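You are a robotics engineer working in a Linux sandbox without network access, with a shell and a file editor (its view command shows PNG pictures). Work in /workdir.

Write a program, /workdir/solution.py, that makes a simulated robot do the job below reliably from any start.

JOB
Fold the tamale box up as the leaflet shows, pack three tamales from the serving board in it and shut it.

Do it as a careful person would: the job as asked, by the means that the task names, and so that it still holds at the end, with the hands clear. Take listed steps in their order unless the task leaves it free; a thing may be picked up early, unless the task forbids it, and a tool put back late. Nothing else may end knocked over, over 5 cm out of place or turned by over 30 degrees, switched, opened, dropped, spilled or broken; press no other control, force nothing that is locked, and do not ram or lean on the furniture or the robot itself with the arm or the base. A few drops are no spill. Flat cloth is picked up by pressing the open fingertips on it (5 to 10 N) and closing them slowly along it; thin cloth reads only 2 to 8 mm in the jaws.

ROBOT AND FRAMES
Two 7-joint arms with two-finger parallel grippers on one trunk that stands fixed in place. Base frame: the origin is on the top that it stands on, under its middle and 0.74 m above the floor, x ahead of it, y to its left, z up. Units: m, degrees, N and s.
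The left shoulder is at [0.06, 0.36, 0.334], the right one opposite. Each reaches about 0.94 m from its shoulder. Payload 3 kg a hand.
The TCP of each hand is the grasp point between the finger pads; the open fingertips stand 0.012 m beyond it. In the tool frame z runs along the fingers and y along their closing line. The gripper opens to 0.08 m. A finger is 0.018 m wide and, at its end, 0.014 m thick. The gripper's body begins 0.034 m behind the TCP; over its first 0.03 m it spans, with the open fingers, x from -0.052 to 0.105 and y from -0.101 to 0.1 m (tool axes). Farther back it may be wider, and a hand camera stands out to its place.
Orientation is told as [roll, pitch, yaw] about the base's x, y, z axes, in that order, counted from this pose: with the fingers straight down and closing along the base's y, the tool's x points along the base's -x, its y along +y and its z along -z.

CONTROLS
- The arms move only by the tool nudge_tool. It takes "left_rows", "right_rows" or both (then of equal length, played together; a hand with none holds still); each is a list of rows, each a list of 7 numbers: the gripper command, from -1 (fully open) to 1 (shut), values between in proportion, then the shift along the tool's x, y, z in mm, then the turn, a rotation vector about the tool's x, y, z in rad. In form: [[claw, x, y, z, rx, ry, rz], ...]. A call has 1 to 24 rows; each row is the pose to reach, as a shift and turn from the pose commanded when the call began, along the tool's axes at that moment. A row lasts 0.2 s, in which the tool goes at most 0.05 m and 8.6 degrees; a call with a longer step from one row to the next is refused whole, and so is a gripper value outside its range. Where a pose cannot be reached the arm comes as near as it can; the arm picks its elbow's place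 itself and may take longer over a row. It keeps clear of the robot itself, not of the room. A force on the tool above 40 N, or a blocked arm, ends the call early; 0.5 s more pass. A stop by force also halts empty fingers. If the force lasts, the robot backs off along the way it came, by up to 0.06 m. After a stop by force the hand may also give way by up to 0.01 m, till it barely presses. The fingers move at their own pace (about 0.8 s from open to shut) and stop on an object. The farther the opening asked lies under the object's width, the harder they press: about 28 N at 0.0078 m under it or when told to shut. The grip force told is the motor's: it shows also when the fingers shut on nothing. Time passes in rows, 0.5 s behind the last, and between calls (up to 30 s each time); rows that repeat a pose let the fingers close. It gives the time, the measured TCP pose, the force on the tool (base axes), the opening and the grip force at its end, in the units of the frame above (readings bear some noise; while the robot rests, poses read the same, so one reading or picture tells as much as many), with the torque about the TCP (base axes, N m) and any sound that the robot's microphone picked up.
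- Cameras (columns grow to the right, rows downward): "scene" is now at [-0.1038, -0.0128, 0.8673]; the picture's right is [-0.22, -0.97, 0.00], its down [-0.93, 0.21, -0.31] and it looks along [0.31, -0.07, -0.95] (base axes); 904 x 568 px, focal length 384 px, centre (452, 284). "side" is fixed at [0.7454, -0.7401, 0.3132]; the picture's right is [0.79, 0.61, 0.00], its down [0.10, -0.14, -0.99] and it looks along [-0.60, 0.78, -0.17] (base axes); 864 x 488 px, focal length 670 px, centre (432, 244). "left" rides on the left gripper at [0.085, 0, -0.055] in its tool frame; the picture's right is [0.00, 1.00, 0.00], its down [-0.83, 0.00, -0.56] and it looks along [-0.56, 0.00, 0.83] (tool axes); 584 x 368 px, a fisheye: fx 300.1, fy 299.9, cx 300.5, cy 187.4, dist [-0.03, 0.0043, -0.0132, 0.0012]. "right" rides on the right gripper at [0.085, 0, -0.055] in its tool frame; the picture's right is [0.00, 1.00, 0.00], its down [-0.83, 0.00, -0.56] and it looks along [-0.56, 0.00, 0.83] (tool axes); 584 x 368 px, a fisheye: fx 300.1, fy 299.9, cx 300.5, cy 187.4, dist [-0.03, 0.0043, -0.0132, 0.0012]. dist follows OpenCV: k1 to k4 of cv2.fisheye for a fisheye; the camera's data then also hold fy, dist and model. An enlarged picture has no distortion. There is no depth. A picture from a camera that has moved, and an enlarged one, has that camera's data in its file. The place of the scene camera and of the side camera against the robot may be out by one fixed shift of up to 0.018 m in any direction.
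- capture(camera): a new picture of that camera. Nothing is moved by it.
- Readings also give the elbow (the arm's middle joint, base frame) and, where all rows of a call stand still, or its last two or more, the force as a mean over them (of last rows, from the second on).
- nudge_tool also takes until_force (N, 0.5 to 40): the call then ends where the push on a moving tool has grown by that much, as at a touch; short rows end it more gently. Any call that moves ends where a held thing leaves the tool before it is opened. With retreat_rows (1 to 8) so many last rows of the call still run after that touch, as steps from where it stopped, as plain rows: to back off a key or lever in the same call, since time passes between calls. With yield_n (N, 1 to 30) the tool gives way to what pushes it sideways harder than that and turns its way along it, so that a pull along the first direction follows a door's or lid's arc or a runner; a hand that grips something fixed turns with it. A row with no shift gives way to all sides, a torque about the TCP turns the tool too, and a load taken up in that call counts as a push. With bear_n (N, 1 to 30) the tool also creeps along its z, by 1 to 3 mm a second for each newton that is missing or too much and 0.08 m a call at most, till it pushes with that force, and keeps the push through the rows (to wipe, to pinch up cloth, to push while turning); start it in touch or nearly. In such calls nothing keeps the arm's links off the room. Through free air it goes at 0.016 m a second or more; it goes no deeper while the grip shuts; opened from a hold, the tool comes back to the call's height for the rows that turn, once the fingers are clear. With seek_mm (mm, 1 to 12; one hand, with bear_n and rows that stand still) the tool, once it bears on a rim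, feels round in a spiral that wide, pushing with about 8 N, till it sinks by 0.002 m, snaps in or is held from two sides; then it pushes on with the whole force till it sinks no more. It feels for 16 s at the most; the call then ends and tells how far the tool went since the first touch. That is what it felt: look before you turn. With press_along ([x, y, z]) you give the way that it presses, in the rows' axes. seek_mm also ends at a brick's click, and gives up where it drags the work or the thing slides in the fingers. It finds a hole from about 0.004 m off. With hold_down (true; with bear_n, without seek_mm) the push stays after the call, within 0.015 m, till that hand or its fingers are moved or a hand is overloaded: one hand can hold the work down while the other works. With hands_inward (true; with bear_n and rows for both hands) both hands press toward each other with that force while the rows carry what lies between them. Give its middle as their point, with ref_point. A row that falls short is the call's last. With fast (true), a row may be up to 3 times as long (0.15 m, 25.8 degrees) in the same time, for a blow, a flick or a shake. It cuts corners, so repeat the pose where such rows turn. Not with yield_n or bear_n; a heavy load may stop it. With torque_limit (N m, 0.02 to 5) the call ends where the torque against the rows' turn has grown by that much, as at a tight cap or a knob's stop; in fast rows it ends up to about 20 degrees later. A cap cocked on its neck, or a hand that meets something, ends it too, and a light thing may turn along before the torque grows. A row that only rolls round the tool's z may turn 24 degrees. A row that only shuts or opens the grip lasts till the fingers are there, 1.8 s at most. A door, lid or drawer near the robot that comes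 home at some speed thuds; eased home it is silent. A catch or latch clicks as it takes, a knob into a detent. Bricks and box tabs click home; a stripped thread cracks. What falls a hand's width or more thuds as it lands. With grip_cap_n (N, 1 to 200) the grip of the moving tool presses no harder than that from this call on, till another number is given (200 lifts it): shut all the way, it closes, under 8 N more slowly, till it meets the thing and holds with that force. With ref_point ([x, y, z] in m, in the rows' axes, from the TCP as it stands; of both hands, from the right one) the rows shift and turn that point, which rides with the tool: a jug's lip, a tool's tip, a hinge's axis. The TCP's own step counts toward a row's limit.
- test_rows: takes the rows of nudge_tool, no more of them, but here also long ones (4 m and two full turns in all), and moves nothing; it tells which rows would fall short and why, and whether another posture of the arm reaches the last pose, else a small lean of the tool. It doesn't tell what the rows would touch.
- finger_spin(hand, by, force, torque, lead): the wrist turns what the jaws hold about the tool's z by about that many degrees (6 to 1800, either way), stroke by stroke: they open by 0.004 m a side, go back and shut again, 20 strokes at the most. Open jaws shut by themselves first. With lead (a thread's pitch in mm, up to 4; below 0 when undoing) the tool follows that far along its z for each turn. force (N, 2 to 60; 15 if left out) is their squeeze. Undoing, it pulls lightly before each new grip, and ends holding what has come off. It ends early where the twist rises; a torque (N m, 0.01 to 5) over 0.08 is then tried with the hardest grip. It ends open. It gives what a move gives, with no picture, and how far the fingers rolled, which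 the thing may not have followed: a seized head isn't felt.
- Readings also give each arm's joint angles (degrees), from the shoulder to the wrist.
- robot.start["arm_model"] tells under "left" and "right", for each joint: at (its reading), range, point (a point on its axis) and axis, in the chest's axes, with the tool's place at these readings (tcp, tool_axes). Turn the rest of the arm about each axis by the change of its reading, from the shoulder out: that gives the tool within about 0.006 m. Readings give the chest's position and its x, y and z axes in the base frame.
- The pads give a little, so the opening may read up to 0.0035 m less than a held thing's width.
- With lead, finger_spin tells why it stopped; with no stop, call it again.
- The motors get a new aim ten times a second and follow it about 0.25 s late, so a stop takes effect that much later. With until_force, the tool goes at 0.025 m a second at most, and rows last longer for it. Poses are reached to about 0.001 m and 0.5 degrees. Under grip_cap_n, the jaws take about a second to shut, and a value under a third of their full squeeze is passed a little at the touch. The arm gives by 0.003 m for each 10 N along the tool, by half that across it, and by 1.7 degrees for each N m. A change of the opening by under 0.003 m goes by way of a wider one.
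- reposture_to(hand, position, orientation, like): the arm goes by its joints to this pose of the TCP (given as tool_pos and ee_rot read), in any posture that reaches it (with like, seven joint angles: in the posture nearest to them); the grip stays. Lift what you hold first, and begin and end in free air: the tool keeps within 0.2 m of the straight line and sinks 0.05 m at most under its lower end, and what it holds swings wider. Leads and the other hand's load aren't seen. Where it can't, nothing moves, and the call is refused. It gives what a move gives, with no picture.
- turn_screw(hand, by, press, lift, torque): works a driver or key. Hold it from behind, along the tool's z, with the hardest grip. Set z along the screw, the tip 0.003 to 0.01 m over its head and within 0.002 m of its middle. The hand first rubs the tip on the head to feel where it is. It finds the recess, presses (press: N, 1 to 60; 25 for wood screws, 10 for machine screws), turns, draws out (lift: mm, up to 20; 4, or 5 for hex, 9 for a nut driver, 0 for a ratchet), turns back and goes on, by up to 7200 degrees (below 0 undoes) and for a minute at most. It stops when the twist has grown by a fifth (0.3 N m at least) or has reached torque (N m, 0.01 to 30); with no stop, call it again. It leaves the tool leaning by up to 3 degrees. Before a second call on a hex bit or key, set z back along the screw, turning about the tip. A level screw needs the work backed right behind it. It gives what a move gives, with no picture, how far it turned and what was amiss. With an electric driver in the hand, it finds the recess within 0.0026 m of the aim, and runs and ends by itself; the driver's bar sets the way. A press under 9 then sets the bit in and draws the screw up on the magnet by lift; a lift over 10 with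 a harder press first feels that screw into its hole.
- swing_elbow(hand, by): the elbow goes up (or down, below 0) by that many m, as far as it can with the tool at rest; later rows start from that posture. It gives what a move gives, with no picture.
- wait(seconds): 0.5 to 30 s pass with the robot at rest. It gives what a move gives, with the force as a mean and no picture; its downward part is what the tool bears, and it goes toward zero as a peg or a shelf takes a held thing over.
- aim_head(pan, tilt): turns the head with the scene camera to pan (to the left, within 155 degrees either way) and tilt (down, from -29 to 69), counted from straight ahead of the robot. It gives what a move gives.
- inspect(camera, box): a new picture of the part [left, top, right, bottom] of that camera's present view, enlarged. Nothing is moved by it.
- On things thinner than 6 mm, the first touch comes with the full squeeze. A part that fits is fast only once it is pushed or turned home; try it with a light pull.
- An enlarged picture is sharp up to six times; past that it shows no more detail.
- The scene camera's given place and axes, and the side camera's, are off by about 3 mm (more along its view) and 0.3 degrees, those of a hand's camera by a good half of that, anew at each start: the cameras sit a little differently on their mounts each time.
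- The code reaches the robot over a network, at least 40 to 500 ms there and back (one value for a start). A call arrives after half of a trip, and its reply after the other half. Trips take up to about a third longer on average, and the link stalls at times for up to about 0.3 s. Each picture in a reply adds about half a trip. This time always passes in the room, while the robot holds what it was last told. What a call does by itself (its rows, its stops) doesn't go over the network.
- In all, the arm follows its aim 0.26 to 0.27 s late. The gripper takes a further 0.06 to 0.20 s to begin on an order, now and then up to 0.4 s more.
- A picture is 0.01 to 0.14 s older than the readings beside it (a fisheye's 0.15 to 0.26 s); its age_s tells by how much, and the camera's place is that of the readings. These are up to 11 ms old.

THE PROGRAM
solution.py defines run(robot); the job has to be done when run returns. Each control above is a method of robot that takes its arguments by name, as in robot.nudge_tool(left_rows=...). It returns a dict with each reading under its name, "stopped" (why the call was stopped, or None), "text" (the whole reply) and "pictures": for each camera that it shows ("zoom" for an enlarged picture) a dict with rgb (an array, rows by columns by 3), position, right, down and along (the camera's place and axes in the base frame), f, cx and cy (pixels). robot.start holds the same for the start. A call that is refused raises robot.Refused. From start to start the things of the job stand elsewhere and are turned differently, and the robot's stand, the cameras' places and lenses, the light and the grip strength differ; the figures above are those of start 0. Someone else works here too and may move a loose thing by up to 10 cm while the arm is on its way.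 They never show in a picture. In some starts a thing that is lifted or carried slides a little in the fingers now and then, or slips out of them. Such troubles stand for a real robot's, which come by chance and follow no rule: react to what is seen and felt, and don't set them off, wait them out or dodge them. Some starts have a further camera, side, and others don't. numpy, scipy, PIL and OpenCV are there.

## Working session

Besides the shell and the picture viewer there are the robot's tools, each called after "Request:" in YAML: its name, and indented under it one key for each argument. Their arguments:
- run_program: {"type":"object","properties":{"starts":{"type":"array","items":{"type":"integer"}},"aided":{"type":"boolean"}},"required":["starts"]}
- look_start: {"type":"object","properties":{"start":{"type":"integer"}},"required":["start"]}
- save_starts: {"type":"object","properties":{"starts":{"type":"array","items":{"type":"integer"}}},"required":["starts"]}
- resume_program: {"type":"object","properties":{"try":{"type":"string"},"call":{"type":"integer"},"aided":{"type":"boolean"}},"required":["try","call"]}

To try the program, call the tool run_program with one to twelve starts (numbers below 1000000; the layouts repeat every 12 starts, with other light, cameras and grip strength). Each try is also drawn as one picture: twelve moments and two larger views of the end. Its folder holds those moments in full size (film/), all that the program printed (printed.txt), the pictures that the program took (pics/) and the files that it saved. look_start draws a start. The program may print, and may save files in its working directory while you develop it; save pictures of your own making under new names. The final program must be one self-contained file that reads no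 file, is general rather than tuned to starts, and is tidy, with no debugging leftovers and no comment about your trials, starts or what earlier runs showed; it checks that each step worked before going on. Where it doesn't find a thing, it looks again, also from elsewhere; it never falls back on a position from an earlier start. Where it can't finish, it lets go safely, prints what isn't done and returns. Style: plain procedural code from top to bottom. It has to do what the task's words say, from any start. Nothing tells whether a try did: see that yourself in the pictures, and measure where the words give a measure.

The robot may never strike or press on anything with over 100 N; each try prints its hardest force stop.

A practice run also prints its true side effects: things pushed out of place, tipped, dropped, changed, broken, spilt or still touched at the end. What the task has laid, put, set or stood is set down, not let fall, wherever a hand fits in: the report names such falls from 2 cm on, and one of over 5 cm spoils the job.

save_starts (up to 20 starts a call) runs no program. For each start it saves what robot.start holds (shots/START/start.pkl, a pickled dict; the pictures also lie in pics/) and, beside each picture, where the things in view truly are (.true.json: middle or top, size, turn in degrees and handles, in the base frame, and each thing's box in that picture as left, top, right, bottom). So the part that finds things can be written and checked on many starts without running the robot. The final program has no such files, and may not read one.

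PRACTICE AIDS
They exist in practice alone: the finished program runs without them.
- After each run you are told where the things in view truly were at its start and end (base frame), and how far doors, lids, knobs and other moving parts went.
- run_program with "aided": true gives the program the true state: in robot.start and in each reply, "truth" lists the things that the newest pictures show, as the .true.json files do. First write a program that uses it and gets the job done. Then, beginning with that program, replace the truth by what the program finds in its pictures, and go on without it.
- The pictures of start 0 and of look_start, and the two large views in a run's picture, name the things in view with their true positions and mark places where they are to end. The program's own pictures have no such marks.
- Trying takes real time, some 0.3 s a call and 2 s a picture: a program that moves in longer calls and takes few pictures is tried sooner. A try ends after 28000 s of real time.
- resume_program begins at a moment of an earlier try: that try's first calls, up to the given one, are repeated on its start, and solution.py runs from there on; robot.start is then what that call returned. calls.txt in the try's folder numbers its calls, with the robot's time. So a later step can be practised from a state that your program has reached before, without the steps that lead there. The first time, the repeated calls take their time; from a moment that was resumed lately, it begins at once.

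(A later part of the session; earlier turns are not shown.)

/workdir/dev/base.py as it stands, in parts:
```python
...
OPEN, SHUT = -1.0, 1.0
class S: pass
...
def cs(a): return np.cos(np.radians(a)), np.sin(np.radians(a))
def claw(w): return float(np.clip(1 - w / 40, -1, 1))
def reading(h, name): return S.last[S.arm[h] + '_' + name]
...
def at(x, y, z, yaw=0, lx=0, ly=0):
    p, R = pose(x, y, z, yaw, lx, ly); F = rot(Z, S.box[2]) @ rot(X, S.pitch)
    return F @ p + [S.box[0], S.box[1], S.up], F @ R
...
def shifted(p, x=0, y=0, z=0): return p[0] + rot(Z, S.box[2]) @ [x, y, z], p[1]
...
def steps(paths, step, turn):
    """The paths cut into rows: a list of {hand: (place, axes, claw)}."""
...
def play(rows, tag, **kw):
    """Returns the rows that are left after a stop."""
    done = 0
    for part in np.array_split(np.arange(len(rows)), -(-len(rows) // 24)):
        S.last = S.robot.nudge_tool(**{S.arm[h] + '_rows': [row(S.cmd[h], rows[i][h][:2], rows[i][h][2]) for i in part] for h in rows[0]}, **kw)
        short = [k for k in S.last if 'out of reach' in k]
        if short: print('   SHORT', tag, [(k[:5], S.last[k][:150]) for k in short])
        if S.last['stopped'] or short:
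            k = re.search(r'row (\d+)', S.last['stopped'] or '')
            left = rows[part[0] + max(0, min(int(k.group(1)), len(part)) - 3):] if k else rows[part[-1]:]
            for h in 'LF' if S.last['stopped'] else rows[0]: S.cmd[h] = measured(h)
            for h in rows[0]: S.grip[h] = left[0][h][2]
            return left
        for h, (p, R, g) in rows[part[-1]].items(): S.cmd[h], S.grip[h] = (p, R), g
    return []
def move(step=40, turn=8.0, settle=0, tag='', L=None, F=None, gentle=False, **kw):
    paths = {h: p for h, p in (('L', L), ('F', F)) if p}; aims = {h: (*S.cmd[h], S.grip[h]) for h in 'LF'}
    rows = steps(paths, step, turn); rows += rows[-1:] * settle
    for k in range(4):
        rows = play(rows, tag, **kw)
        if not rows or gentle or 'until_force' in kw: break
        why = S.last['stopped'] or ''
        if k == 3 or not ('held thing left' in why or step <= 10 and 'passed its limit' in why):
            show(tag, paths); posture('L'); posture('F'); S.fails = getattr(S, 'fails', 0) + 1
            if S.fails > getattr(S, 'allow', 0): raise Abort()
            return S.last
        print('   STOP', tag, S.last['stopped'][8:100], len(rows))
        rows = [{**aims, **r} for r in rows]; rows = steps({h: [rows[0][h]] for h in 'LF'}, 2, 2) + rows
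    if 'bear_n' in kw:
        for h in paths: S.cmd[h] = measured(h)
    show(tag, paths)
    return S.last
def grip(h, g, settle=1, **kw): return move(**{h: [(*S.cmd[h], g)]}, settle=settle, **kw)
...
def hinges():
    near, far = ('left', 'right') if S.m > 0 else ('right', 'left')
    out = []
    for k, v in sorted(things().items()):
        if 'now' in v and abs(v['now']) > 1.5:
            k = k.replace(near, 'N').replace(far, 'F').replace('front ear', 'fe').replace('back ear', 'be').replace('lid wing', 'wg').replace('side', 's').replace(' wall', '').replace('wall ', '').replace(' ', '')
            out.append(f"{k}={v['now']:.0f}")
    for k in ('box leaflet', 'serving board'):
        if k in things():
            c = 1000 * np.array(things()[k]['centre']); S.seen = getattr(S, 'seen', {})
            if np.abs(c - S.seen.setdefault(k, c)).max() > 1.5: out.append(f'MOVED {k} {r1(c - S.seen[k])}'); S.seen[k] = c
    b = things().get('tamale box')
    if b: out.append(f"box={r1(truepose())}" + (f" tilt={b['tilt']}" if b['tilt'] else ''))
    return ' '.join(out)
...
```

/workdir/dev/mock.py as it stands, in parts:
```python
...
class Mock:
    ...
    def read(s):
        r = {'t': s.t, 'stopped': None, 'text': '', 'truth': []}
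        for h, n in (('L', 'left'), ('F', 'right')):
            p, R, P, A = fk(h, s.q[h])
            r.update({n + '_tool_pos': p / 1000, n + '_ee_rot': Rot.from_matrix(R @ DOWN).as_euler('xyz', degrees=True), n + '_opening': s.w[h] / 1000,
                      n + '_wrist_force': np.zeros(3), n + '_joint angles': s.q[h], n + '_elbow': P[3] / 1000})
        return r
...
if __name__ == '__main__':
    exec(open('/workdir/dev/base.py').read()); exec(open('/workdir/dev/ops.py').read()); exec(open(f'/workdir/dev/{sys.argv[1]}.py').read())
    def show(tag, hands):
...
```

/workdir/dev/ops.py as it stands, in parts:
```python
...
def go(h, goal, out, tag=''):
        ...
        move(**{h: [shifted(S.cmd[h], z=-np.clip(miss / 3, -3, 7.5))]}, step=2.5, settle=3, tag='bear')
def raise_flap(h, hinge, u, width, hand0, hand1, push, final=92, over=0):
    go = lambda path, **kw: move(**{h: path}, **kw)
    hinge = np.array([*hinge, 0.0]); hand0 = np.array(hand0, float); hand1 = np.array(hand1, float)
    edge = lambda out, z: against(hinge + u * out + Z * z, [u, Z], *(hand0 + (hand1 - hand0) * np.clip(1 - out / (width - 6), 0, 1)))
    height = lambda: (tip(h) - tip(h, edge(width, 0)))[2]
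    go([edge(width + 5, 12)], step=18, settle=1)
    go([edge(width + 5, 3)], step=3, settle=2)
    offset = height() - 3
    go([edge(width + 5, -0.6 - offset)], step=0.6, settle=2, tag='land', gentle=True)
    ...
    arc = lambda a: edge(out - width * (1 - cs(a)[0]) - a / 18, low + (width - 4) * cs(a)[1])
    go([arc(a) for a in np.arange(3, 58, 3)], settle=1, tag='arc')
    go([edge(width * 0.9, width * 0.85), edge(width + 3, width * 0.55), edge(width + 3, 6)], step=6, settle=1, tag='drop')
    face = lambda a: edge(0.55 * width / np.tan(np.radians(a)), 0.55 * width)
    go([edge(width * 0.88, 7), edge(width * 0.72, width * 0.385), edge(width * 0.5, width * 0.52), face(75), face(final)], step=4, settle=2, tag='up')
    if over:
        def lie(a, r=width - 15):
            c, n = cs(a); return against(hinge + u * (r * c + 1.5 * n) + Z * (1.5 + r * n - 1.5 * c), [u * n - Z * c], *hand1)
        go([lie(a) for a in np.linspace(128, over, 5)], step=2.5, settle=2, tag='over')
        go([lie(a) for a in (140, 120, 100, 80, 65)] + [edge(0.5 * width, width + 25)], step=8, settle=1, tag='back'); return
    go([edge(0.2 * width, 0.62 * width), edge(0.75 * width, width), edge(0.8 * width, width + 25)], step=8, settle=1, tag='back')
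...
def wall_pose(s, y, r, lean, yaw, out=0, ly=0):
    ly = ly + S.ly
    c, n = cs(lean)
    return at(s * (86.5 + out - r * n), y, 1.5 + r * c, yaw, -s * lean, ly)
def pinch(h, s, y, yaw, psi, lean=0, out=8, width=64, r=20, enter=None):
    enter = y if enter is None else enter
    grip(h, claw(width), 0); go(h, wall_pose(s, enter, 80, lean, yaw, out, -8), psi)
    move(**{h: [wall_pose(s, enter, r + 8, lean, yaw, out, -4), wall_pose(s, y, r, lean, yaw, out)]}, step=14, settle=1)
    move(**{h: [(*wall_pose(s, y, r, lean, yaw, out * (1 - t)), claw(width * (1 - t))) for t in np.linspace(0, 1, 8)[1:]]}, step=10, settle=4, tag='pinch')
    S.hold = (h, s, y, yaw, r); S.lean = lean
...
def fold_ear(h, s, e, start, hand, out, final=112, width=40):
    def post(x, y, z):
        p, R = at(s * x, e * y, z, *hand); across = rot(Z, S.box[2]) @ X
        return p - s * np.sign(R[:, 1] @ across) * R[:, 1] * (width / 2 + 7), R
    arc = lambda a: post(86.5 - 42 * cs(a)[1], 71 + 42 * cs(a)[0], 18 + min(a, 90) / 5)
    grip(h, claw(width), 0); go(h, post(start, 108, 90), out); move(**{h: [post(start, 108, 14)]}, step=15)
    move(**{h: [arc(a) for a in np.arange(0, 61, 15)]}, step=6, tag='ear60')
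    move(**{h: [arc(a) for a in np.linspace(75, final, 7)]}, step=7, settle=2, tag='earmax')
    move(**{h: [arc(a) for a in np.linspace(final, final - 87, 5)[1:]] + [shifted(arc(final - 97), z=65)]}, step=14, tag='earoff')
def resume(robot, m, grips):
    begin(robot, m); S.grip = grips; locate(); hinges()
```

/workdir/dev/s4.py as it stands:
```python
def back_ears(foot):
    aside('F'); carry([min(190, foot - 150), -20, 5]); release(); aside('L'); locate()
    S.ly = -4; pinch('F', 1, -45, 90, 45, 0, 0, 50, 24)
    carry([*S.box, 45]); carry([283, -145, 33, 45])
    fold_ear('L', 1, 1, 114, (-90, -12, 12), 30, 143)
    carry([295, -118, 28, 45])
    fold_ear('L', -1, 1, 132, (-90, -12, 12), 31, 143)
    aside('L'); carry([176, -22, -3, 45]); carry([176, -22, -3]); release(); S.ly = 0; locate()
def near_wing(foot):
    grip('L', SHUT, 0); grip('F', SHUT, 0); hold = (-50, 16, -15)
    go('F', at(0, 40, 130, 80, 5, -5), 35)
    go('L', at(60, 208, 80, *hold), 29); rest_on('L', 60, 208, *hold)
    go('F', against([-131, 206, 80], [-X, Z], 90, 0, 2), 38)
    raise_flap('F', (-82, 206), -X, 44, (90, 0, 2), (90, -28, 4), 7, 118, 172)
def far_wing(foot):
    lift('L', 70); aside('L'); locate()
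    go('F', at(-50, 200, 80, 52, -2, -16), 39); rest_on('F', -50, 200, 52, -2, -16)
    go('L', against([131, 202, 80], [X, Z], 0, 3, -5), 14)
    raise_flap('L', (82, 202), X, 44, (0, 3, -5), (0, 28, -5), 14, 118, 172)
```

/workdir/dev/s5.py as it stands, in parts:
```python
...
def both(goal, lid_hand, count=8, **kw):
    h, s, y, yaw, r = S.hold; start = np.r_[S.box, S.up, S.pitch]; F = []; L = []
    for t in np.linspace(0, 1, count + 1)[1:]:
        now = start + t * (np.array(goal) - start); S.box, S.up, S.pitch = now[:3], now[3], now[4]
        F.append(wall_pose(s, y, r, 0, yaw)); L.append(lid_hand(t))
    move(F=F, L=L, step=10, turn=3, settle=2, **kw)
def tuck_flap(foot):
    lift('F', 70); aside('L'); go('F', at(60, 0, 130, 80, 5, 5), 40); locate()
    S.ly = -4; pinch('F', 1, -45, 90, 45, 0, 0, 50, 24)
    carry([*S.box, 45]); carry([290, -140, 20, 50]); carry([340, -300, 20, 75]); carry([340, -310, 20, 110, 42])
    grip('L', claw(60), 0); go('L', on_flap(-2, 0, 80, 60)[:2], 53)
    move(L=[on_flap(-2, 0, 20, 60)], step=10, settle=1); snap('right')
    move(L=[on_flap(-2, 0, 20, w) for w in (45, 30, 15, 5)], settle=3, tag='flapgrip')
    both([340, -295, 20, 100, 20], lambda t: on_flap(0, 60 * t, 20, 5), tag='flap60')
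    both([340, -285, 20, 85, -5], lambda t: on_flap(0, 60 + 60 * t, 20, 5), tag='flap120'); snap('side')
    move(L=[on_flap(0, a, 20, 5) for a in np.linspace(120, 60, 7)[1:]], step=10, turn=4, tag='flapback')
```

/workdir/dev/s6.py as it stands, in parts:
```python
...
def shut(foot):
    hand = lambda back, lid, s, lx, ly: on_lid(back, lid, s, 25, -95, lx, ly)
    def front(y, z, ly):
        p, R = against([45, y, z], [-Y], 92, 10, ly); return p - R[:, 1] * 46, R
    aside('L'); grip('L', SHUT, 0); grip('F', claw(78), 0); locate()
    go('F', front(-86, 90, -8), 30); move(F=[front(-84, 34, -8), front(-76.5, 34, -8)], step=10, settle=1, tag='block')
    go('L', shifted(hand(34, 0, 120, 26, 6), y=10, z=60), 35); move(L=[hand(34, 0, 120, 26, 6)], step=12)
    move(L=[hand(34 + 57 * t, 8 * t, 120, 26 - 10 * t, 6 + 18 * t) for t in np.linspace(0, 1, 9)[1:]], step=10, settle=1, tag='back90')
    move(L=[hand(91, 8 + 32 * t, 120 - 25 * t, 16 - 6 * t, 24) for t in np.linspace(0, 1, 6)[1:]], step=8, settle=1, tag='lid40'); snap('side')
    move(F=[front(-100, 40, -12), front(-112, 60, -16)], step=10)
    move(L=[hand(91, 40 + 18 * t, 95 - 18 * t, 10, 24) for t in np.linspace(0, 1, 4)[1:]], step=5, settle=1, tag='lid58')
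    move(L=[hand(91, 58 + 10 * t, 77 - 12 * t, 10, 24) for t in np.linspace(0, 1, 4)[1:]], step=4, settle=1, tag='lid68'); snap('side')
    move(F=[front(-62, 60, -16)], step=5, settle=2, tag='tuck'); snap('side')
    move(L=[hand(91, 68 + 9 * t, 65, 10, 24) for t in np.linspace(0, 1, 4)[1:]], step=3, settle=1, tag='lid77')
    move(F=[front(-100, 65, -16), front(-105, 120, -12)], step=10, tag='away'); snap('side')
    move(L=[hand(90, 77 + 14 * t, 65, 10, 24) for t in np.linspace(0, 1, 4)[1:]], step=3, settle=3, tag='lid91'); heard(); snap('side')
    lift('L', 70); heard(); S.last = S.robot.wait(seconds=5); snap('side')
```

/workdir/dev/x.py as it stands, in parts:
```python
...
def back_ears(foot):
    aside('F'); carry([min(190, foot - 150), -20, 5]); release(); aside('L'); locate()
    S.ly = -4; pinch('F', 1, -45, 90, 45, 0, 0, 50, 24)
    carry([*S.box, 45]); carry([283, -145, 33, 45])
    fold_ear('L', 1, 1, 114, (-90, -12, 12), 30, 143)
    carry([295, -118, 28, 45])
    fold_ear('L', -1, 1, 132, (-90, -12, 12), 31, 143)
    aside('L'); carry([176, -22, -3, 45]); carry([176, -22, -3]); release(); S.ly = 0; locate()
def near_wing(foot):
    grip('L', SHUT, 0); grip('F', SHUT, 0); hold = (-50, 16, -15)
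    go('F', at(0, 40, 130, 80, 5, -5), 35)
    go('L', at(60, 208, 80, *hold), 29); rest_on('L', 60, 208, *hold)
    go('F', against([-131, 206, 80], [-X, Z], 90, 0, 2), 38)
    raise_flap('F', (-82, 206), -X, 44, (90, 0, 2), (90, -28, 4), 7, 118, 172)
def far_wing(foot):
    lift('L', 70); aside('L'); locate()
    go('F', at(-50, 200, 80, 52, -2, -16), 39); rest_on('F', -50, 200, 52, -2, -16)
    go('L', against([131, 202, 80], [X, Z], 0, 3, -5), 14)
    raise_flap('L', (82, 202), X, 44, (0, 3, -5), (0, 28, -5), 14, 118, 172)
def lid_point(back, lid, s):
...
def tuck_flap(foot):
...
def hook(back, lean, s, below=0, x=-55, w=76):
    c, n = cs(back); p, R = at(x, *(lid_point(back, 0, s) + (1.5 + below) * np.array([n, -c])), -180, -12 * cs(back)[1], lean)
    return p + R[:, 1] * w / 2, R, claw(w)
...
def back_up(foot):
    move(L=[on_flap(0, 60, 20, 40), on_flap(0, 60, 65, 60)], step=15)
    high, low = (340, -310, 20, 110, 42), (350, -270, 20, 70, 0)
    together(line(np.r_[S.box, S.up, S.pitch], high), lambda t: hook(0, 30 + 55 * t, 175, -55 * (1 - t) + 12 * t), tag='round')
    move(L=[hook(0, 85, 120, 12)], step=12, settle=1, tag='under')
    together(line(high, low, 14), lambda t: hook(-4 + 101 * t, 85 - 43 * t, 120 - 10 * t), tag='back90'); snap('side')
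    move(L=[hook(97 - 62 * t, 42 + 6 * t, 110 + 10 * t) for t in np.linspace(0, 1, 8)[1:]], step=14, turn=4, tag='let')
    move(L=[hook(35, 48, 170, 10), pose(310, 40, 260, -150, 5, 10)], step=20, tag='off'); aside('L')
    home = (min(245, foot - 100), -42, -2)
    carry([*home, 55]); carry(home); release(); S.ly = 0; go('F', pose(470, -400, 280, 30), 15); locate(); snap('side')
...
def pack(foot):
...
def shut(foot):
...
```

```bash
cd /workdir; export OMP_NUM_THREADS=1; python3 - <<'E'
s=open('dev/ops.py').read()
s=s.replace("def raise_flap(h, hinge, u, width, hand0, hand1, push, final=92, over=0):","def raise_flap(h, hinge, u, width, hand0, hand1, push, final=92, over=0, far=None):")
s=s.replace("""        go([lie(a) for a in np.linspace(128, over, 5)], step=2.5, settle=2, tag='over')
""","""        go([lie(a, width - 15 + (far or 0) * t) for t, a in zip(np.linspace(0, 1, 5), np.linspace(128, over, 5))], step=2.5, settle=2, tag='over')
        if far is not None: go([shifted(S.cmd[h], z=-4)], step=1.5, settle=2, tag='flat')
""")
s=s.replace("""    move(**{h: [arc(a) for a in np.linspace(final, final - 87, 5)[1:]]""","""    if final > 130:
        squeeze = lambda w: (*at(s * (91 - w / 2), 40, 34, hand[0], -2, hand[2] + 6), claw(w))
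        move(**{h: [squeeze(w) for w in (36, 28, 20, 12, 6)] + [(*squeeze(12)[:2], SHUT)]}, step=7, turn=3, settle=3, tag='squeeze'); print(reading(h, 'opening'))
        move(**{h: [squeeze(w) for w in (20, 30, 40)]}, step=10, settle=1)
    move(**{h: [arc(a) for a in np.linspace(final, final - 87, 5)[1:]]""")
s=s.replace("""    grip(h, claw(width), 0); go(h, wall_pose(s, enter, 80, lean, yaw, out, -8), psi)
""","""    grip(h, claw(width), 0); go(h, shifted(wall_pose(s, enter, 80, lean, yaw, out, -8), *via), psi)
    if any(via): move(**{h: [wall_pose(s, enter, 70, lean, yaw, out, 0)]}, step=14)
""").replace("r=20, enter=None):","r=20, enter=None, via=(0, 0, 0)):")
open('dev/ops.py','w').write(s)
s=open('dev/s4.py').read()
s=s.replace("7, 118, 172)","7, 118, 172, 12)").replace("14, 118, 172)","14, 118, 172, 4)")
open('dev/s4.py','w').write(s)
s=open('dev/s5.py').read()
s=s.replace("pinch('F', 1, -45, 90, 45, 0, 0, 50, 24)","pinch('F', 1, -45, 90, 45, 0, 0, 50, 24, via=(25, 25, 0))")
open('dev/s5.py','w').write(s)
s=open('dev/s6.py').read()
s=s.replace("hook(-4 + 101 * t, 85 - 43 * t, 120 - 10 * t)","hook(-4 + 97 * t, 85 - 48 * t, 120 - 4 * t)").replace("hook(97 - 62 * t, 42 + 6 * t, 110 + 10 * t)","hook(93 - 58 * t, 37 + 11 * t, 116 + 4 * t)")
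open('dev/s6.py','w').write(s)
E
cat /tmp/mk3.py; cat dev/e33.py; cat dev/s[1-6].py /tmp/mk3.py > dev/x.py; python3 dev/mock.py x 370 | grep -v '^0\.' | head -20
```

```text
def main(robot):
    robot.q={'L':np.array([-21.0, 16.0, 35.0, 165.0, -79.0, 10.0, 17.0]),'F':np.array([36.0, 10.0, 32.0, 151.0, -34.0, 19.0, 83.0])}; robot.start=robot.read()
    aided_begin(robot); foot = S.foot
    S.box=np.array([227,132,16.]); S.hold=('L',1,48,-90,22); S.lean=0; robot.report()
    back_ears(foot); near_wing(foot); far_wing(foot); tuck_flap(foot); back_up(foot)
def main(robot):
    resume(robot, -1, {'L': SHUT, 'F': claw(30)}); S.hold = ('L', 1, 48, -90, 22); S.lean = 0; posture('L'); posture('F')
    S.cmd['L'] = shifted(S.cmd['L'], z=2)
    back_ears(370); near_wing(370); far_wing(370); lift('F', 60); snap('side', 'right')
   wander [ -5.  -1. -60.]
carry    t=9 L[272,35,36] q[-4,29,47,150,-66,23,19] !! Lself=52(strip/l2)
   wander [40. -0. 14.]
squeeze  t=53 L[330,-62,90] q[-16,43,64,138,-92,33,64] !! arms=11(hand/hand)
         t=55 L[318,-70,90] q[-14,44,65,138,-93,34,66] !! arms=11(hand/hand)
earoff   t=59 L[250,-44,143] q[-22,31,85,147,-75,45,64] !! arms=21(hand/hand)
   wander [ 43.  -3. -10.]
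         t=119 F[42,192,92] q[33,45,60,121,-54,49,40] !! arms=13(l2/l7)
         t=121 F[42,192,24] q[39,52,51,118,-62,45,43] !! arms=12(l2/l7)
         t=123 F[42,192,15] q[40,53,50,118,-62,44,44] !! arms=23(l2/l7)
push     t=131 F[49,191,13] q[39,53,50,118,-63,44,43] !! arms=24(l2/l7)
arc      t=136 F[70,190,50] q[44,45,49,118,-64,55,48] !! arms=16(l2/l7)
drop     t=140 F[44,192,18] q[39,52,50,118,-62,44,43] !! arms=10(l2/l7)
up       t=145 F[100,189,42] q[52,44,43,115,-69,63,53] !! arms=19(l2/l7)
over     t=150 F[139,187,24] q[49,45,40,115,-72,60,52] !! arms=19(hand/hand)
flat     t=152 F[139,187,20] q[50,46,40,115,-72,60,52] !! arms=19(hand/hand)
back     t=157 F[67,191,84] q[40,41,53,120,-58,54,44] !! arms=19(l2/l7)
         t=159 L[250,179,79] q[-53,25,86,163,-41,47,19] !! arms=20(l2/l7)
over     t=205 L[242,176,21] q[-33,33,56,159,-37,37,58] !! arms=15(hand/l7)
flat     t=207 L[242,176,17] q[-32,34,54,159,-38,37,58] !! arms=16(hand/l7)
```

```bash
cd /workdir; export OMP_NUM_THREADS=1; sed -i 's/at(s \* (91 - w \/ 2), 40, 34, hand\[0\], -2, hand\[2\] + 6)/at(s * (91 - w \/ 2), 42, 34, hand[0], -2, hand[2] + 13)/' dev/ops.py; cat dev/s[1-6].py /tmp/mk3.py > dev/x.py; python3 dev/mock.py x 370 | grep -v '^0\.' | grep -v l2/l7 | head -20
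cat > dev/e37.py <<'E'
def main(robot):
    resume(robot, -1, {'L': SHUT, 'F': claw(30)}); S.hold = ('L', 1, 48, -90, 22); S.lean = 0
    S.cmd['L'] = shifted(S.cmd['L'], z=2)
    back_ears(370); near_wing(370); far_wing(370); tuck_flap(370); back_up(370); pack(370); shut(370)
E
sed -i "s/if 'now' in v and abs(v\['now'\]) > 1.5:/if 'now' in v and abs(v['now']) > 1.5 and not any(w in k for w in getattr(S, 'quiet', ())):/" dev/base.py
sed -i "s/^    S.cmd\['L'\] = shifted(S.cmd\['L'\], z=2)/    S.cmd['L'] = shifted(S.cmd['L'], z=2); S.quiet = ('front', 'inner', 'top', 'side')/" dev/e37.py
cat dev/base.py dev/ops.py dev/s[1-6].py dev/e37.py > solution.py
```

```text
   wander [ -5.  -1. -60.]
carry    t=9 L[272,35,36] q[-4,29,47,150,-66,23,19] !! Lself=52(strip/l2)
   wander [40. -0. 14.]
squeeze  t=53 L[328,-59,90] q[-16,42,63,139,-107,29,76] !! arms=22(hand/hand)
         t=55 L[317,-67,90] q[-14,42,63,139,-107,30,78] !! arms=23(hand/hand)
   wander [ 42.  -4. -13.]
over     t=150 F[139,187,24] q[49,45,40,115,-72,60,52] !! arms=19(hand/hand)
flat     t=152 F[139,187,20] q[50,46,40,115,-72,60,52] !! arms=19(hand/hand)
over     t=205 L[242,176,21] q[-33,33,56,159,-37,37,58] !! arms=15(hand/l7)
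flat     t=207 L[242,176,17] q[-32,34,54,159,-38,37,58] !! arms=16(hand/l7)
back     t=212 L[301,173,83] q[-57,19,84,162,-31,35,54] !! arms=18(hand/l7)
   wander [ 79.   5. -11.]
back90   t=290 L[277,-250,273] q[1,35,74,120,-88,36,-33] F[447,-283,107] q[-83,47,81,151,-68,48,-55] !! arms=15(hand/wrist)
   wander [67. -6. 29.]
```

```bash
cd /workdir; export OMP_NUM_THREADS=1; sed -i "s/S.ly = -4; pinch('F', 1, -45, 90, 45, 0, 0, 50, 24, via/S.ly = -9; pinch('F', 1, -45, 90, 45, 0, 0, 50, 24, via/" dev/s5.py;  cat dev/s[1-6].py /tmp/mk3.py > dev/x.py; python3 dev/mock.py x 370 | grep -v '^0\.' | grep -v l2/l7 | sed -n 11,24p; cat dev/base.py dev/ops.py dev/s[1-6].py dev/e37.py > solution.py
```

```text
back     t=212 L[301,173,83] q[-57,19,84,162,-31,35,54] !! arms=18(hand/l7)
         t=229 F[260,-73,83] q[-45,43,76,160,-86,33,22] !! Fself=47(strip/l2)
carry    t=237 F[260,-73,82] q[-44,41,76,160,-86,32,22] !! Fself=48(strip/l2)
carry    t=242 F[387,-154,87] q[-63,49,76,153,-72,40,-35] !! Fself=48(strip/l2)
   wander [ 79.   5. -11.]
back90   t=290 L[277,-250,273] q[1,35,74,120,-88,36,-33] F[447,-284,107] q[-85,49,80,151,-64,46,-60] !! arms=24(hand/wrist)
   wander [72. -9. 25.]
```

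Request:
resume_program:
  try: "063_start7"
  call: 132
  aided: true

```text
start 7: the program ran to its end; ended at 540 s after 98 calls; force stops 0; side effects: tamale box flap is still touched; tamale box left side is still touched; picture: runs/072_start7/film.png
truly, at the start (base frame, m): tamale box middle [0.139, -0.133, 0.002], turned 174.0 degrees; tamale middle [0.146, 0.195, 0.022], turned -180.0 degrees; tamale box inside top [0.139, -0.135, 0.003], turned 174.0 degrees; tamale middle [0.228, 0.195, 0.022], turned -175.0 degrees; tamale middle [0.064, 0.195, 0.022], turned 175.0 degrees; box leaflet middle [0.466, -0.182, 0.133], turned -87.0 degrees; door lever middle [0.772, 0.612, 0.281], turned to -0.0 degrees (shut 0.0, open 40.0); tamale box left front ear middle [0.261, -0.045, 0.002], turned to -0.0 degrees (shut 90.0, open 0.0); serving board middle [0.146, 0.195, 0.006], turned -90.0 degrees; tamale box left side middle [0.252, -0.144, 0.002], turned to -0.0 degrees (shut 90.0, open 0.0)
truly, at the end (base frame, m): tamale box middle [0.34, 0.292, 0.092], turned 160.0 degrees; tamale middle [0.146, 0.195, 0.022], turned -180.0 degrees; tamale box inside top [0.339, 0.29, 0.094], turned 160.0 degrees; tamale middle [0.228, 0.195, 0.022], turned -175.0 degrees; tamale middle [0.064, 0.195, 0.022], turned 175.0 degrees; tamale box lid flap middle [0.25, 0.048, 0.172], turned to 70.2 degrees (shut 90.0, open 0.0); tamale box left side middle [0.423, 0.267, 0.12], turned to 88.8 degrees (shut 90.0, open 0.0); tamale box right lid wing middle [0.198, 0.141, 0.15], turned to 92.3 degrees (shut 90.0, open 0.0); tamale box inner wall middle [0.363, 0.359, 0.108], turned to 95.9 degrees (shut 90.0, open 0.0); tamale box front wall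 middle [0.366, 0.365, 0.106], turned to 89.5 degrees (shut 90.0, open 0.0); tamale box wall top middle [0.366, 0.366, 0.133], turned to 83.3 degrees (shut 90.0, open 0.0); tamale box lid middle [0.274, 0.111, 0.132], turned to 4.7 degrees (shut 90.0, open 0.0); tamale box left back ear middle [0.373, 0.215, 0.131], turned to 99.3 degrees (shut 90.0, open 0.0); tamale box left lid wing middle [0.35, 0.086, 0.154], turned to 95.0 degrees (shut 90.0, open 0.0); tamale box right front ear middle [0.31, 0.381, 0.105], turned to 89.6 degrees (shut 90.0, open 0.0); tamale box back wall middle [0.306, 0.198, 0.109], turned to 0.9 degrees (shut 90.0, open 0.0)
truly, parts that move: door lever turns from 0 (shut) to 40 (open) degrees: -0 at the start, -0 to -0 on the way, -0 at the end; tamale box left front ear turns from 90 (shut) to 0 (open) degrees: -0 at the start, -0 to 90 on the way, 89.6 at the end; tamale box left side turns from 90 (shut) to 0 (open) degrees: -0 at the start, -0 to 89.9 on the way, 88.8 at the end; tamale box left back ear turns from 90 (shut) to 0 (open) degrees: -0.1 at the start, -0.1 to 172 on the way, 99.3 at the end; tamale box wall top turns from 90 (shut) to 0 (open) degrees: 85.2 at the start, 83.3 to 85.2 on the way, 83.3 at the end; tamale box right front ear turns from 90 (shut) to 0 (open) degrees: 89.6 at the start, 89.6 to 90 on the way, 89.6 at the end; tamale box inner wall turns from 90 (shut) to 0 (open) degrees: 94 at the start, 94 to 95.9 on the way, 95.9 at the end; tamale box front wall turns from 90 (shut) to 0 (open) degrees: 89.5 at the start, 89.5 to 89.5 on the way, 89.5 at the end

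over t=482 L=[51.0 201.5 11.8] e=[1.0 -0.5 1.0] f=[4.9 -0.5 3.1] q4,5=159,-38  | Fbe=99 Fwg=169 Nbe=100 Nwg=92 box=[173.0 -21.0 -3.0]
flat t=483 L=[50.8 201.4 10.1] e=[0.8 -0.6 3.3] f=[1.8 -0.9 15.0] q4,5=159,-38  | Fbe=99 Fwg=172 Nbe=100 Nwg=92 box=[173.0 -21.0 -3.0]
back t=488 L=[112.9 202.0 71.5] e=[0.6 -0.0 -0.1] f=[-0.4 -0.0 -0.6] q4,5=162,-32  | Fbe=99 Fwg=95 Nbe=100 Nwg=92 box=[173.0 -21.0 -3.0]
aside t=492 L=[150.2 218.8 270.0] e=[0.1 0.4 0.0] f=[0.0 -0.8 0.2] q4,5=151,-19  | Fbe=99 Fwg=95 Nbe=100 Nwg=92 box=[176.0 -23.0 -3.0]
pinch t=505 F=[85.8 -45.6 26.5] e=[-0.7 -0.6 1.0] f=[0.1 0.2 0.1] q4,5=156,-98  | Fbe=99 Nbe=100 box=[175.0 -23.0 -3.0]
carry t=507 F=[85.9 -46.0 25.4] e=[-0.6 -1.0 -0.1] f=[-0.2 0.1 -0.5] q4,5=160,-85  | back=-2 Fbe=99 Nbe=100 box=[176.0 -23.0 -3.0] tilt=1
carry t=512 F=[86.2 -44.5 26.4] e=[-0.3 0.5 0.9] f=[-0.1 -0.1 -0.2] q4,5=152,-71  | back=-2 Fbe=99 Nbe=99 box=[290.0 -138.0 20.0] tilt=2
carry t=517 F=[86.9 -45.7 25.9] e=[0.4 -0.7 0.4] f=[-0.0 -0.2 -1.0] q4,5=152,-64  | back=-2 Fbe=99 Nbe=99 box=[341.0 -300.0 20.0] tilt=1
carry t=520 F=[86.0 -44.4 25.9] e=[-0.5 0.6 0.4] f=[-0.4 -0.2 -0.4] q4,5=141,-38  | back=-2 Fbe=99 Nbe=99 box=[339.0 -308.0 19.0] tilt=42
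   SNAP back=-2 Fbe=99 Fwg=95 Nwg=92 box=[339.0 -308.0 19.0] tilt=42
flapgrip t=529 L=[-44.9 284.8 -5.9] e=[0.1 -0.1 -0.0] f=[-0.2 -0.0 -0.1] q4,5=149,-112  | Fbe=99 Fwg=95 Nwg=92 box=[339.0 -308.0 19.0] tilt=42
flap60 t=534 L=[-45.7 276.0 19.8] e=[-0.7 1.0 1.0] f=[-1.7 3.2 2.0] q4,5=145,-64 F=[86.8 -46.6 25.2] e=[0.3 -1.6 -0.3] f=[1.7 -2.8 -2.6] q4,5=148,-51  | Fbe=99 Fwg=95 lid=6 lidflap=46 Nwg=92 box=[341.0 -295.0 19.0] tilt=19
   STOP flap120 in row 6 (right hand): the held thing left the tool; the commanded pose is now the measured  15
   STOP flap120 in row 6 (right hand): the held thing left the tool; the commanded pose is now the measured  13
   STOP flap120 in row 4 (right hand): the held thing left the tool; the commanded pose is now the measured  14
flap120 t=540 L=[-48.1 246.8 101.4] e=[0.0 0.0 0.0] f=[-0.8 1.1 0.7] q4,5=140,-57 F=[84.0 -57.3 21.1] e=[0.0 0.0 0.0] f=[0.0 -0.9 -1.3] q4,5=151,-55 in row 4 (right hand): the held thing left the tool; the commanded pose is now the | Fbe=99 Fwg=95 lid=5 lidflap=70 Nwg=92 box=[340.0 -292.0 20.0] tilt=10
    L q [-20, 47, 90, 140, -57, 61, -49] elbow [307, 365, 547]
    F q [-94, 56, 82, 151, -55, 49, -72] elbow [119, -633, 499]
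   SNAP Fbe=99 Fwg=95 lid=5 lidflap=70 Nwg=92 box=[340.0 -292.0 20.0] tilt=10
ABORTED
```

```bash
cd /workdir; grep -E "squeeze|^0\.|earoff|flat|^arc|^back" runs/072_start7/printed.txt | cut -c1-220; tail -9 runs/072_start7/calls.txt; tail -9 runs/072_start7/printed.txt | head -3 | cut -c1-100; ls runs/072_start7/pics
```

```text
squeeze t=350 L=[80.8 41.2 34.9] e=[-4.2 -0.8 0.9] f=[-7.3 -3.2 0.5] q4,5=139,-107  | Fbe=172 box=[285.0 -131.0 25.0] tilt=2
0.0
earoff t=355 L=[28.3 99.7 86.2] e=[-1.6 -0.5 -0.4] f=[-0.3 -0.1 -0.7] q4,5=147,-73  | Fbe=100 Nbe=-24 box=[284.0 -146.0 33.0] tilt=2
squeeze t=372 L=[-76.1 38.3 34.0] e=[8.9 -3.7 -0.0] f=[18.6 -6.9 -0.2] q4,5=139,-105  | Fbe=100 Nbe=172 box=[289.0 -119.0 29.0] tilt=2
0.0
earoff t=377 L=[-30.2 100.4 98.0] e=[-0.3 0.2 0.2] f=[0.1 -0.3 0.4] q4,5=150,-66  | Fbe=99 Nbe=100 box=[296.0 -118.0 28.0] tilt=2
arc t=419 F=[-112.6 205.8 37.7] e=[0.1 -0.2 -0.6] f=[-2.6 -1.7 -2.3] q4,5=117,-61  | Fbe=99 Fwg=2 Nbe=100 Nwg=63 box=[179.0 -23.0 -3.0]
flat t=433 F=[-43.1 206.6 12.4] e=[-0.7 0.6 2.6] f=[-2.8 -0.5 5.0] q4,5=114,-70  | Fbe=99 Fwg=2 Nbe=100 Nwg=172 box=[179.0 -23.0 -3.0]
back t=438 F=[-118.8 205.4 72.4] e=[-1.0 -0.6 0.3] f=[-0.5 -0.0 0.9] q4,5=119,-55  | Fbe=99 Fwg=2 Nbe=100 Nwg=94 box=[179.0 -23.0 -3.0]
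arc t=470 L=[108.3 202.0 39.1] e=[3.4 -0.0 1.9] f=[7.5 2.8 7.4] q4,5=158,-37  | Fbe=99 Fwg=62 Nbe=100 Nwg=92 box=[173.0 -22.0 -3.0]
flat t=483 L=[50.8 201.4 10.1] e=[0.8 -0.6 3.3] f=[1.8 -0.9 15.0] q4,5=159,-38  | Fbe=99 Fwg=172 Nbe=100 Nwg=92 box=[173.0 -21.0 -3.0]
back t=488 L=[112.9 202.0 71.5] e=[0.6 -0.0 -0.1] f=[-0.4 -0.0 -0.6] q4,5=162,-32  | Fbe=99 Fwg=95 Nbe=100 Nwg=92 box=[173.0 -21.0 -3.0]
222 526.4 s nudge_tool
223 526.5 s capture
224 529.4 s nudge_tool
225 533.8 s nudge_tool
226 535.5 s nudge_tool
227 537.1 s nudge_tool
228 538.4 s nudge_tool
229 539.7 s nudge_tool
230 539.8 s capture
flap60 t=534 L=[-45.7 276.0 19.8] e=[-0.7 1.0 1.0] f=[-1.7 3.2 2.0] q4,5=145,-64 F=[86.8 -46.6 25.2]
   STOP flap120 in row 6 (right hand): the held thing left the tool; the commanded pose is now the m
   STOP flap120 in row 6 (right hand): the held thing left the tool; the commanded pose is now the m
175_left.json
175_left.png
276_right.json
276_right.png
283_side.json
283_side.png
```

```bash
cd /workdir; export OMP_NUM_THREADS=1; python3 - <<'E'
s=open('dev/ops.py').read()
i=s.index("    if final > 130:"); j=s.index("    move(**{h: [arc(a) for a in np.linspace(final, final - 87")
s=s[:i]+s[j:]
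s=s.replace("arc = lambda a: post(86.5 - 42 * cs(a)[1], 71 + 42 * cs(a)[0], 18 + min(a, 90) / 5)","arc = lambda a: post(86.5 - min(42, 57 - a / 8) * cs(a)[1], 71 + min(42, 57 - a / 8) * cs(a)[0], 18 + min(a, 90) / 5)")
s=s.replace("np.linspace(final, final - 87, 5)[1:]] + [shifted(arc(final - 97), z=65)]","np.linspace(final, final * 0.55 - 25, 5)[1:]] + [shifted(arc(final * 0.55 - 35), z=65)]")
open('dev/ops.py','w').write(s)
s=open('dev/s4.py').read()
s=s.replace(", 143)",", 160)")
open('dev/s4.py','w').write(s)
s=open('dev/base.py').read()
s=s.replace("rows[part[0] + max(0, min(int(k.group(1)), len(part)) - 3):] if k","rows[part[0] + max(0, min(int(k.group(1)), len(part)) - (1 if 'held thing' in S.last['stopped'] else 3)):] if k")
s=s.replace("    for k in range(4):\n        rows = play","    for k in range(14):\n        rows = play")
s=s.replace("if k == 3 or not ('held thing left' in why or step <= 10 and 'passed its limit' in why):","if not ('held thing left' in why and k < 13 or k < 3 and step <= 10 and 'passed its limit' in why):")
s=s.replace("rows = steps({h: [rows[0][h]] for h in 'LF'}, 2, 2) + rows","rows = steps({h: [rows[0][h]] for h in 'LF'}, *((step, turn) if 'held thing' in why else (2, 2))) + rows[1:] + rows[-1:]")
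open('dev/base.py','w').write(s)
s=open('dev/s5.py').read()
s=s.replace("def tuck_flap(foot):","def tuck_flap(foot, skip=0):\n  if not skip:").replace("    both([340, -295","  if 1:\n    both([340, -295")
open('dev/s5.py','w').write(s)
E
cat > dev/e38.py <<'E'
def main(robot):
    resume(robot, -1, {'L': claw(5), 'F': SHUT}); S.box = np.array([340, -310, 20.0]); S.up = 110; S.pitch = 42; S.ly = -9; S.lean = 0; S.hold = ('F', 1, -45, 90, 24); S.quiet = ('front', 'inner', 'top', 'side')
    tuck_flap(370, 1); back_up(370); pack(370); shut(370)
E
cat dev/base.py dev/ops.py dev/s[1-6].py dev/e38.py > solution.py
```

```text
(no output)
```

Request:
resume_program:
  try: "072_start7"
  call: 224
  aided: true

```text
start 7: the program ran to its end; ended at 715 s after 91 calls; force stops 0; side effects: tamale box lid is still touched; picture: runs/073_start7/film.png
truly, at the start (base frame, m): tamale box middle [0.139, -0.133, 0.002], turned 174.0 degrees; tamale middle [0.146, 0.195, 0.022], turned -180.0 degrees; tamale box inside top [0.139, -0.135, 0.003], turned 174.0 degrees; tamale middle [0.228, 0.195, 0.022], turned -175.0 degrees; tamale middle [0.064, 0.195, 0.022], turned 175.0 degrees; box leaflet middle [0.466, -0.182, 0.133], turned -87.0 degrees; door lever middle [0.772, 0.612, 0.281], turned to -0.0 degrees (shut 0.0, open 40.0); tamale box left front ear middle [0.261, -0.045, 0.002], turned to -0.0 degrees (shut 90.0, open 0.0); serving board middle [0.146, 0.195, 0.006], turned -90.0 degrees; tamale box left side middle [0.252, -0.144, 0.002], turned to -0.0 degrees (shut 90.0, open 0.0)
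truly, at the end (base frame, m): tamale box middle [0.24, 0.044, 0.002], turned -179.0 degrees; tamale middle [0.296, 0.043, 0.013], turned -179.0 degrees; tamale box inside top [0.24, 0.042, 0.003], turned -179.0 degrees; tamale middle [0.183, 0.041, 0.013], turned -179.0 degrees; tamale box lid middle [0.241, 0.012, 0.1], turned to 57.4 degrees (shut 90.0, open 0.0); tamale box lid flap middle [0.24, 0.072, 0.167], turned to -24.5 degrees (shut 90.0, open 0.0); tamale box left lid wing middle [0.321, 0.029, 0.088], turned to 94.9 degrees (shut 90.0, open 0.0); tamale box wall top middle [0.239, 0.115, 0.055], turned to 83.2 degrees (shut 90.0, open 0.0); tamale box right lid wing middle [0.159, 0.027, 0.087], turned to 92.3 degrees (shut 90.0, open 0.0); tamale box left side middle [0.327, 0.045, 0.028], turned to 89.2 degrees (shut 90.0, open 0.0); tamale box left back ear middle [0.299, -0.025, 0.028], turned to 91.3 degrees (shut 90.0, open 0.0); tamale box back wall middle [0.241, -0.035, 0.028], turned to 80.5 degrees (shut 90.0, open 0.0); tamale box front wall middle [0.239, 0.118, 0.028], turned to 89.5 degrees (shut 90.0, open 0.0); tamale box inner wall middle [0.239, 0.111, 0.029], turned to 96.0 degrees (shut 90.0, open 0.0); tamale box right back ear middle [0.184, -0.027, 0.028], turned to 91.3 degrees (shut 90.0, open 0.0); tamale box right side middle [0.153, 0.042, 0.028], turned to 89.1 degrees (shut 90.0, open 0.0)
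truly, parts that move: door lever turns from 0 (shut) to 40 (open) degrees: -0 at the start, -0 to -0 on the way, -0 at the end; tamale box left front ear turns from 90 (shut) to 0 (open) degrees: -0 at the start, -0 to 90 on the way, 89.6 at the end; tamale box left side turns from 90 (shut) to 0 (open) degrees: -0 at the start, -0 to 89.9 on the way, 89.2 at the end; tamale box left back ear turns from 90 (shut) to 0 (open) degrees: -0.1 at the start, -0.1 to 172 on the way, 91.3 at the end; tamale box wall top turns from 90 (shut) to 0 (open) degrees: 85.2 at the start, 83.2 to 85.2 on the way, 83.2 at the end; tamale box right front ear turns from 90 (shut) to 0 (open) degrees: 89.6 at the start, 89.6 to 90.7 on the way, 89.6 at the end; tamale box inner wall turns from 90 (shut) to 0 (open) degrees: 94 at the start, 94 to 96 on the way, 96 at the end; tamale box front wall turns from 90 (shut) to 0 (open) degrees: 89.5 at the start, 89.5 to 90.5 on the way, 89.5 at the end
=99 box=[244.0 -42.0 -2.0]
0.0336
lifted t=652 L=[-172.5 -159.4 128.8] e=[2.0 -0.2 -1.2] f=[0.2 0.3 -0.6] q4,5=130,-22  | back=33 Fbe=99 Nbe=99 box=[244.0 -42.0 -2.0]
0.0336
laid t=658 L=[-1.2 2.8 9.9] e=[-1.2 -0.2 0.4] f=[0.1 -0.1 -0.1] q4,5=148,-24  | back=33 Fbe=99 lid=2 Nbe=99 box=[244.0 -42.0 -2.0]
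up t=662 L=[0.9 2.8 130.0] e=[0.9 -0.2 -0.0] f=[-0.4 0.5 -0.2] q4,5=153,6  | back=33 Fbe=99 lid=2 Nbe=99 box=[244.0 -42.0 -2.0]
[('[55.0 1.9 13.0]', -2.0), ('[-1.0 1.0 13.0]', -2.0), ('[-57.1 3.0 13.0]', -2.0)]
aside t=667 L=[82.6 234.8 270.0] e=[-0.2 -0.2 0.0] f=[-0.1 0.2 0.0] q4,5=151,-19  | back=33 Fbe=99 Fwg=95 lid=2 lidflap=62 Nbe=99 Nwg=92 box=[244.0 -42.0 -2.0]
block t=676 F=[90.9 -84.8 25.4] e=[0.6 -1.0 -0.8] f=[-0.6 0.3 0.7] q4,5=155,-53  | Fbe=99 Fwg=95 lidflap=62 box=[244.0 -42.0 -2.0]
back90 t=687 L=[25.7 64.1 175.0] e=[0.7 0.7 -0.4] f=[0.1 0.7 -1.6] q4,5=161,-13  | Fbe=99 Fwg=95 lid=6 lidflap=-22 Nwg=92 box=[241.0 -44.0 -1.0] tilt=1
lid40 t=689 L=[25.1 15.3 133.0] e=[0.1 -0.1 1.7] f=[2.6 -0.2 6.0] q4,5=157,-10  | back=86 Fbe=99 Fwg=95 lid=45 lidflap=-77 Nwg=92 box=[241.0 -44.0 -1.0]
   SNAP back=86 Fbe=99 Fwg=95 lid=45 lidflap=-77 Nwg=92 box=[241.0 -44.0 -1.0]
lid58 t=694 L=[25.7 9.8 99.8] e=[0.7 0.5 0.9] f=[0.1 0.4 0.9] q4,5=156,-10  | back=91 Fbe=99 Fwg=95 lid=57 lidflap=-25 Nwg=92 box=[240.0 -44.0 -1.0]
lid68 t=696 L=[25.6 13.4 81.6] e=[0.6 -0.4 -1.0] f=[0.8 -0.2 1.6] q4,5=156,-11  | back=89 Fbe=99 Fwg=95 lid=71 lidflap=-25 Nwg=92 box=[240.0 -44.0 -1.0]
   SNAP back=89 Fbe=99 Fwg=95 lid=71 lidflap=-25 Nwg=92 box=[240.0 -44.0 -1.0]
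tuck t=699 F=[89.3 -69.3 51.7] e=[-1.1 -0.5 -0.7] f=[-0.1 -1.1 0.3] q4,5=158,-49  | back=88 Fbe=99 Fwg=95 lid=70 lidflap=-42 Nwg=92 box=[240.0 -44.0 -1.0]
   SNAP back=88 Fbe=99 Fwg=95 lid=70 lidflap=-42 Nwg=92 box=[240.0 -44.0 -1.0]
lid77 t=702 L=[25.4 10.4 75.4] e=[0.4 -0.1 1.6] f=[-1.3 2.0 6.2] q4,5=155,-11  | back=90 Fbe=99 Fwg=95 lid=75 lidflap=-59 Nbe=99 box=[240.0 -44.0 -1.0]
away t=704 F=[90.7 -113.4 112.4] e=[0.3 -1.4 0.1] f=[-0.1 0.2 0.0] q4,5=163,-42  | back=90 Fbe=99 Fwg=95 lid=78 lidflap=-25 Nbe=99 box=[240.0 -44.0 -1.0]
   SNAP back=90 Fbe=99 Fwg=95 lid=78 lidflap=-25 Nbe=99 box=[240.0 -44.0 -1.0]
lid91 t=707 L=[25.9 9.9 61.9] e=[0.9 1.0 1.4] f=[-0.3 -1.1 2.4] q4,5=154,-11  | back=88 Fbe=96 Fwg=95 lid=91 lidflap=-25 Nbe=96 box=[240.0 -44.0 -1.0]
   SNAP back=88 Fbe=96 Fwg=95 lid=91 lidflap=-25 Nbe=96 box=[240.0 -44.0 -1.0]
   SNAP back=80 Fbe=91 Fwg=95 lid=57 lidflap=-24 Nwg=92 box=[240.0 -44.0 -1.0]
```

```bash
cd /workdir; export OMP_NUM_THREADS=1; head -16 runs/073_start7/printed.txt | cut -c1-230; grep -n " 66[0-9]\.\| 67[0-9]\." runs/073_start7/calls.txt; python3 - <<'E'
s=open('dev/s6.py').read()
s=s.replace("go('L', shifted(hand(34, 0, 120, 26, 6), y=10, z=60), 35); move(L=[hand(34, 0, 120, 26, 6)], step=12)","go('L', shifted(hand(28, 0, 136, 22, 12), y=10, z=60), 35); move(L=[hand(28, 0, 136, 22, 12)], step=12, tag='behind')")
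s=s.replace("hand(34 + 57 * t, 8 * t, 120, 26 - 10 * t, 6 + 18 * t) for t in np.linspace(0, 1, 9)[1:]]","hand(28 + 63 * t, 8 * t, 136 - 16 * min(1, 1.5 * t), 22 - 8 * t, 12 + 12 * min(1, 2 * t)) for t in np.linspace(0, 1, 9)[1:]]").replace("16 - 6 * t, 24)","14 - 4 * t, 24)")
open('dev/s6.py','w').write(s)
E
cat > dev/e39.py <<'E'
def main(robot):
    resume(robot, -1, {'L': claw(41), 'F': claw(60)}); S.quiet = ('front', 'inner', 'top', 'side')
    shut(370)
E
cat dev/base.py dev/ops.py dev/s[1-6].py dev/e39.py > solution.py; ls runs/073_start7/pics
```

```text
flap60 t=533 L=[-46.6 276.1 19.2] e=[-1.6 1.1 0.4] f=[-0.9 2.7 1.8] q4,5=145,-64 F=[87.2 -47.1 24.3] e=[0.7 -2.1 -1.2] f=[1.2 -2.6 -2.1] q4,5=148,-51  | Fbe=99 Fwg=95 lid=5 lidflap=47 Nwg=92 box=[341.0 -296.0 19.0] tilt=19
   STOP flap120 in row 7 (right hand): the held thing left the tool; the commanded pose is now the measured  12
   STOP flap120 in row 4 (right hand): the held thing left the tool; the commanded pose is now the measured  11
   STOP flap120 in row 4 (right hand): the held thing left the tool; the commanded pose is now the measured  10
   STOP flap120 in row 3 (right hand): the held thing left the tool; the commanded pose is now the measured  10
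flap120 t=542 L=[-45.4 255.6 17.3] e=[-0.4 0.6 -1.5] f=[-0.8 3.0 0.1] q4,5=124,-48 F=[86.6 -44.7 25.3] e=[0.1 0.3 -0.2] f=[0.7 -2.8 -0.8] q4,5=153,-63  | Fbe=99 Fwg=95 lid=4 lidflap=115 Nwg=92 box=[340.0 -286.0 20.0] tilt=6
   SNAP Fbe=99 Fwg=95 lid=4 lidflap=115 Nwg=92 box=[340.0 -286.0 20.0] tilt=6
flapback t=546 L=[-45.1 274.9 18.0] e=[-0.1 -0.1 -0.8] f=[-0.7 0.8 -0.5] q4,5=154,-136  | Fbe=99 Fwg=95 lidflap=63 Nwg=92 box=[340.0 -284.0 20.0] tilt=6
round t=555 L=[-54.7 300.0 25.7] e=[0.3 0.3 -0.2] f=[-0.3 0.0 0.0] q4,5=145,-86 F=[86.1 -44.6 24.7] e=[-0.4 0.4 -0.8] f=[-0.0 0.4 -0.7] q4,5=141,-37  | Fbe=99 lidflap=61 Nwg=92 box=[339.0 -308.0 19.0] tilt=41
under t=557 L=[-57.2 247.4 25.8] e=[-2.2 2.7 -0.0] f=[-2.7 6.2 5.1] q4,5=138,-91  | Fbe=99 Fwg=95 lid=10 lidflap=62 Nwg=92 box=[341.0 -312.0 19.0] tilt=32
back90 t=561 L=[-59.0 37.1 193.3] e=[0.7 0.8 -0.4] f=[-1.1 0.3 2.1] q4,5=120,-87 F=[86.9 -44.5 24.3] e=[0.4 0.5 -1.2] f=[1.1 -0.8 -2.7] q4,5=150,-63  | back=88 Fbe=99 Fwg=95 lid=14 lidflap=62 Nwg=92 box=[353.0 -275.0 20.0] tilt=10
   SNAP back=88 Fbe=99 Fwg=95 lid=14 lidflap=62 Nwg=92 box=[353.0 -275.0 20.0] tilt=10
let t=565 L=[-59.3 190.5 128.7] e=[-0.9 -1.4 0.6] f=[-0.7 1.4 1.2] q4,5=148,-132  | back=44 Fbe=99 Fwg=95 lid=5 lidflap=62 Nwg=92 box=[353.0 -277.0 21.0] tilt=10
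off t=568 L=[69.9 306.4 188.9] e=[1.4 1.4 -1.1] f=[-0.2 -0.0 0.1] q4,5=150,-42  | back=34 Fbe=99 Fwg=95 lidflap=62 Nbe=99 box=[352.0 -276.0 20.0] tilt=9
aside t=571 L=[143.5 436.9 199.9] e=[0.2 -0.5 -0.1] f=[-0.0 -0.3 -0.3] q4,5=151,-17  | back=34 Fbe=99 Fwg=95 Nbe=99 box=[352.0 -276.0 20.0] tilt=9
carry t=577 F=[86.0 -45.9 25.8] e=[-0.5 -0.9 0.3] f=[-0.2 -0.1 -0.8] q4,5=156,-72  | back=33 Fbe=99 lidflap=62 Nbe=99 box=[244.0 -50.0 -2.0] tilt=9
287:287 660.3 s nudge_tool
288:288 662.3 s nudge_tool
289:289 662.4 s capture
290:290 666.9 s reposture_to
291:291 668.2 s nudge_tool
292:292 669.2 s nudge_tool
293:293 670.3 s wait
294:294 673.5 s reposture_to
295:295 675.8 s nudge_tool
296:296 678.5 s reposture_to
286_side.json
286_side.png
294_side.json
294_side.png
306_side.json
306_side.png
307_scene.json
307_scene.png
347_scene.json
347_scene.png
359_side.json
359_side.png
363_side.json
363_side.png
366_side.json
366_side.png
369_side.json
369_side.png
371_side.json
371_side.png
374_side.json
374_side.png
```

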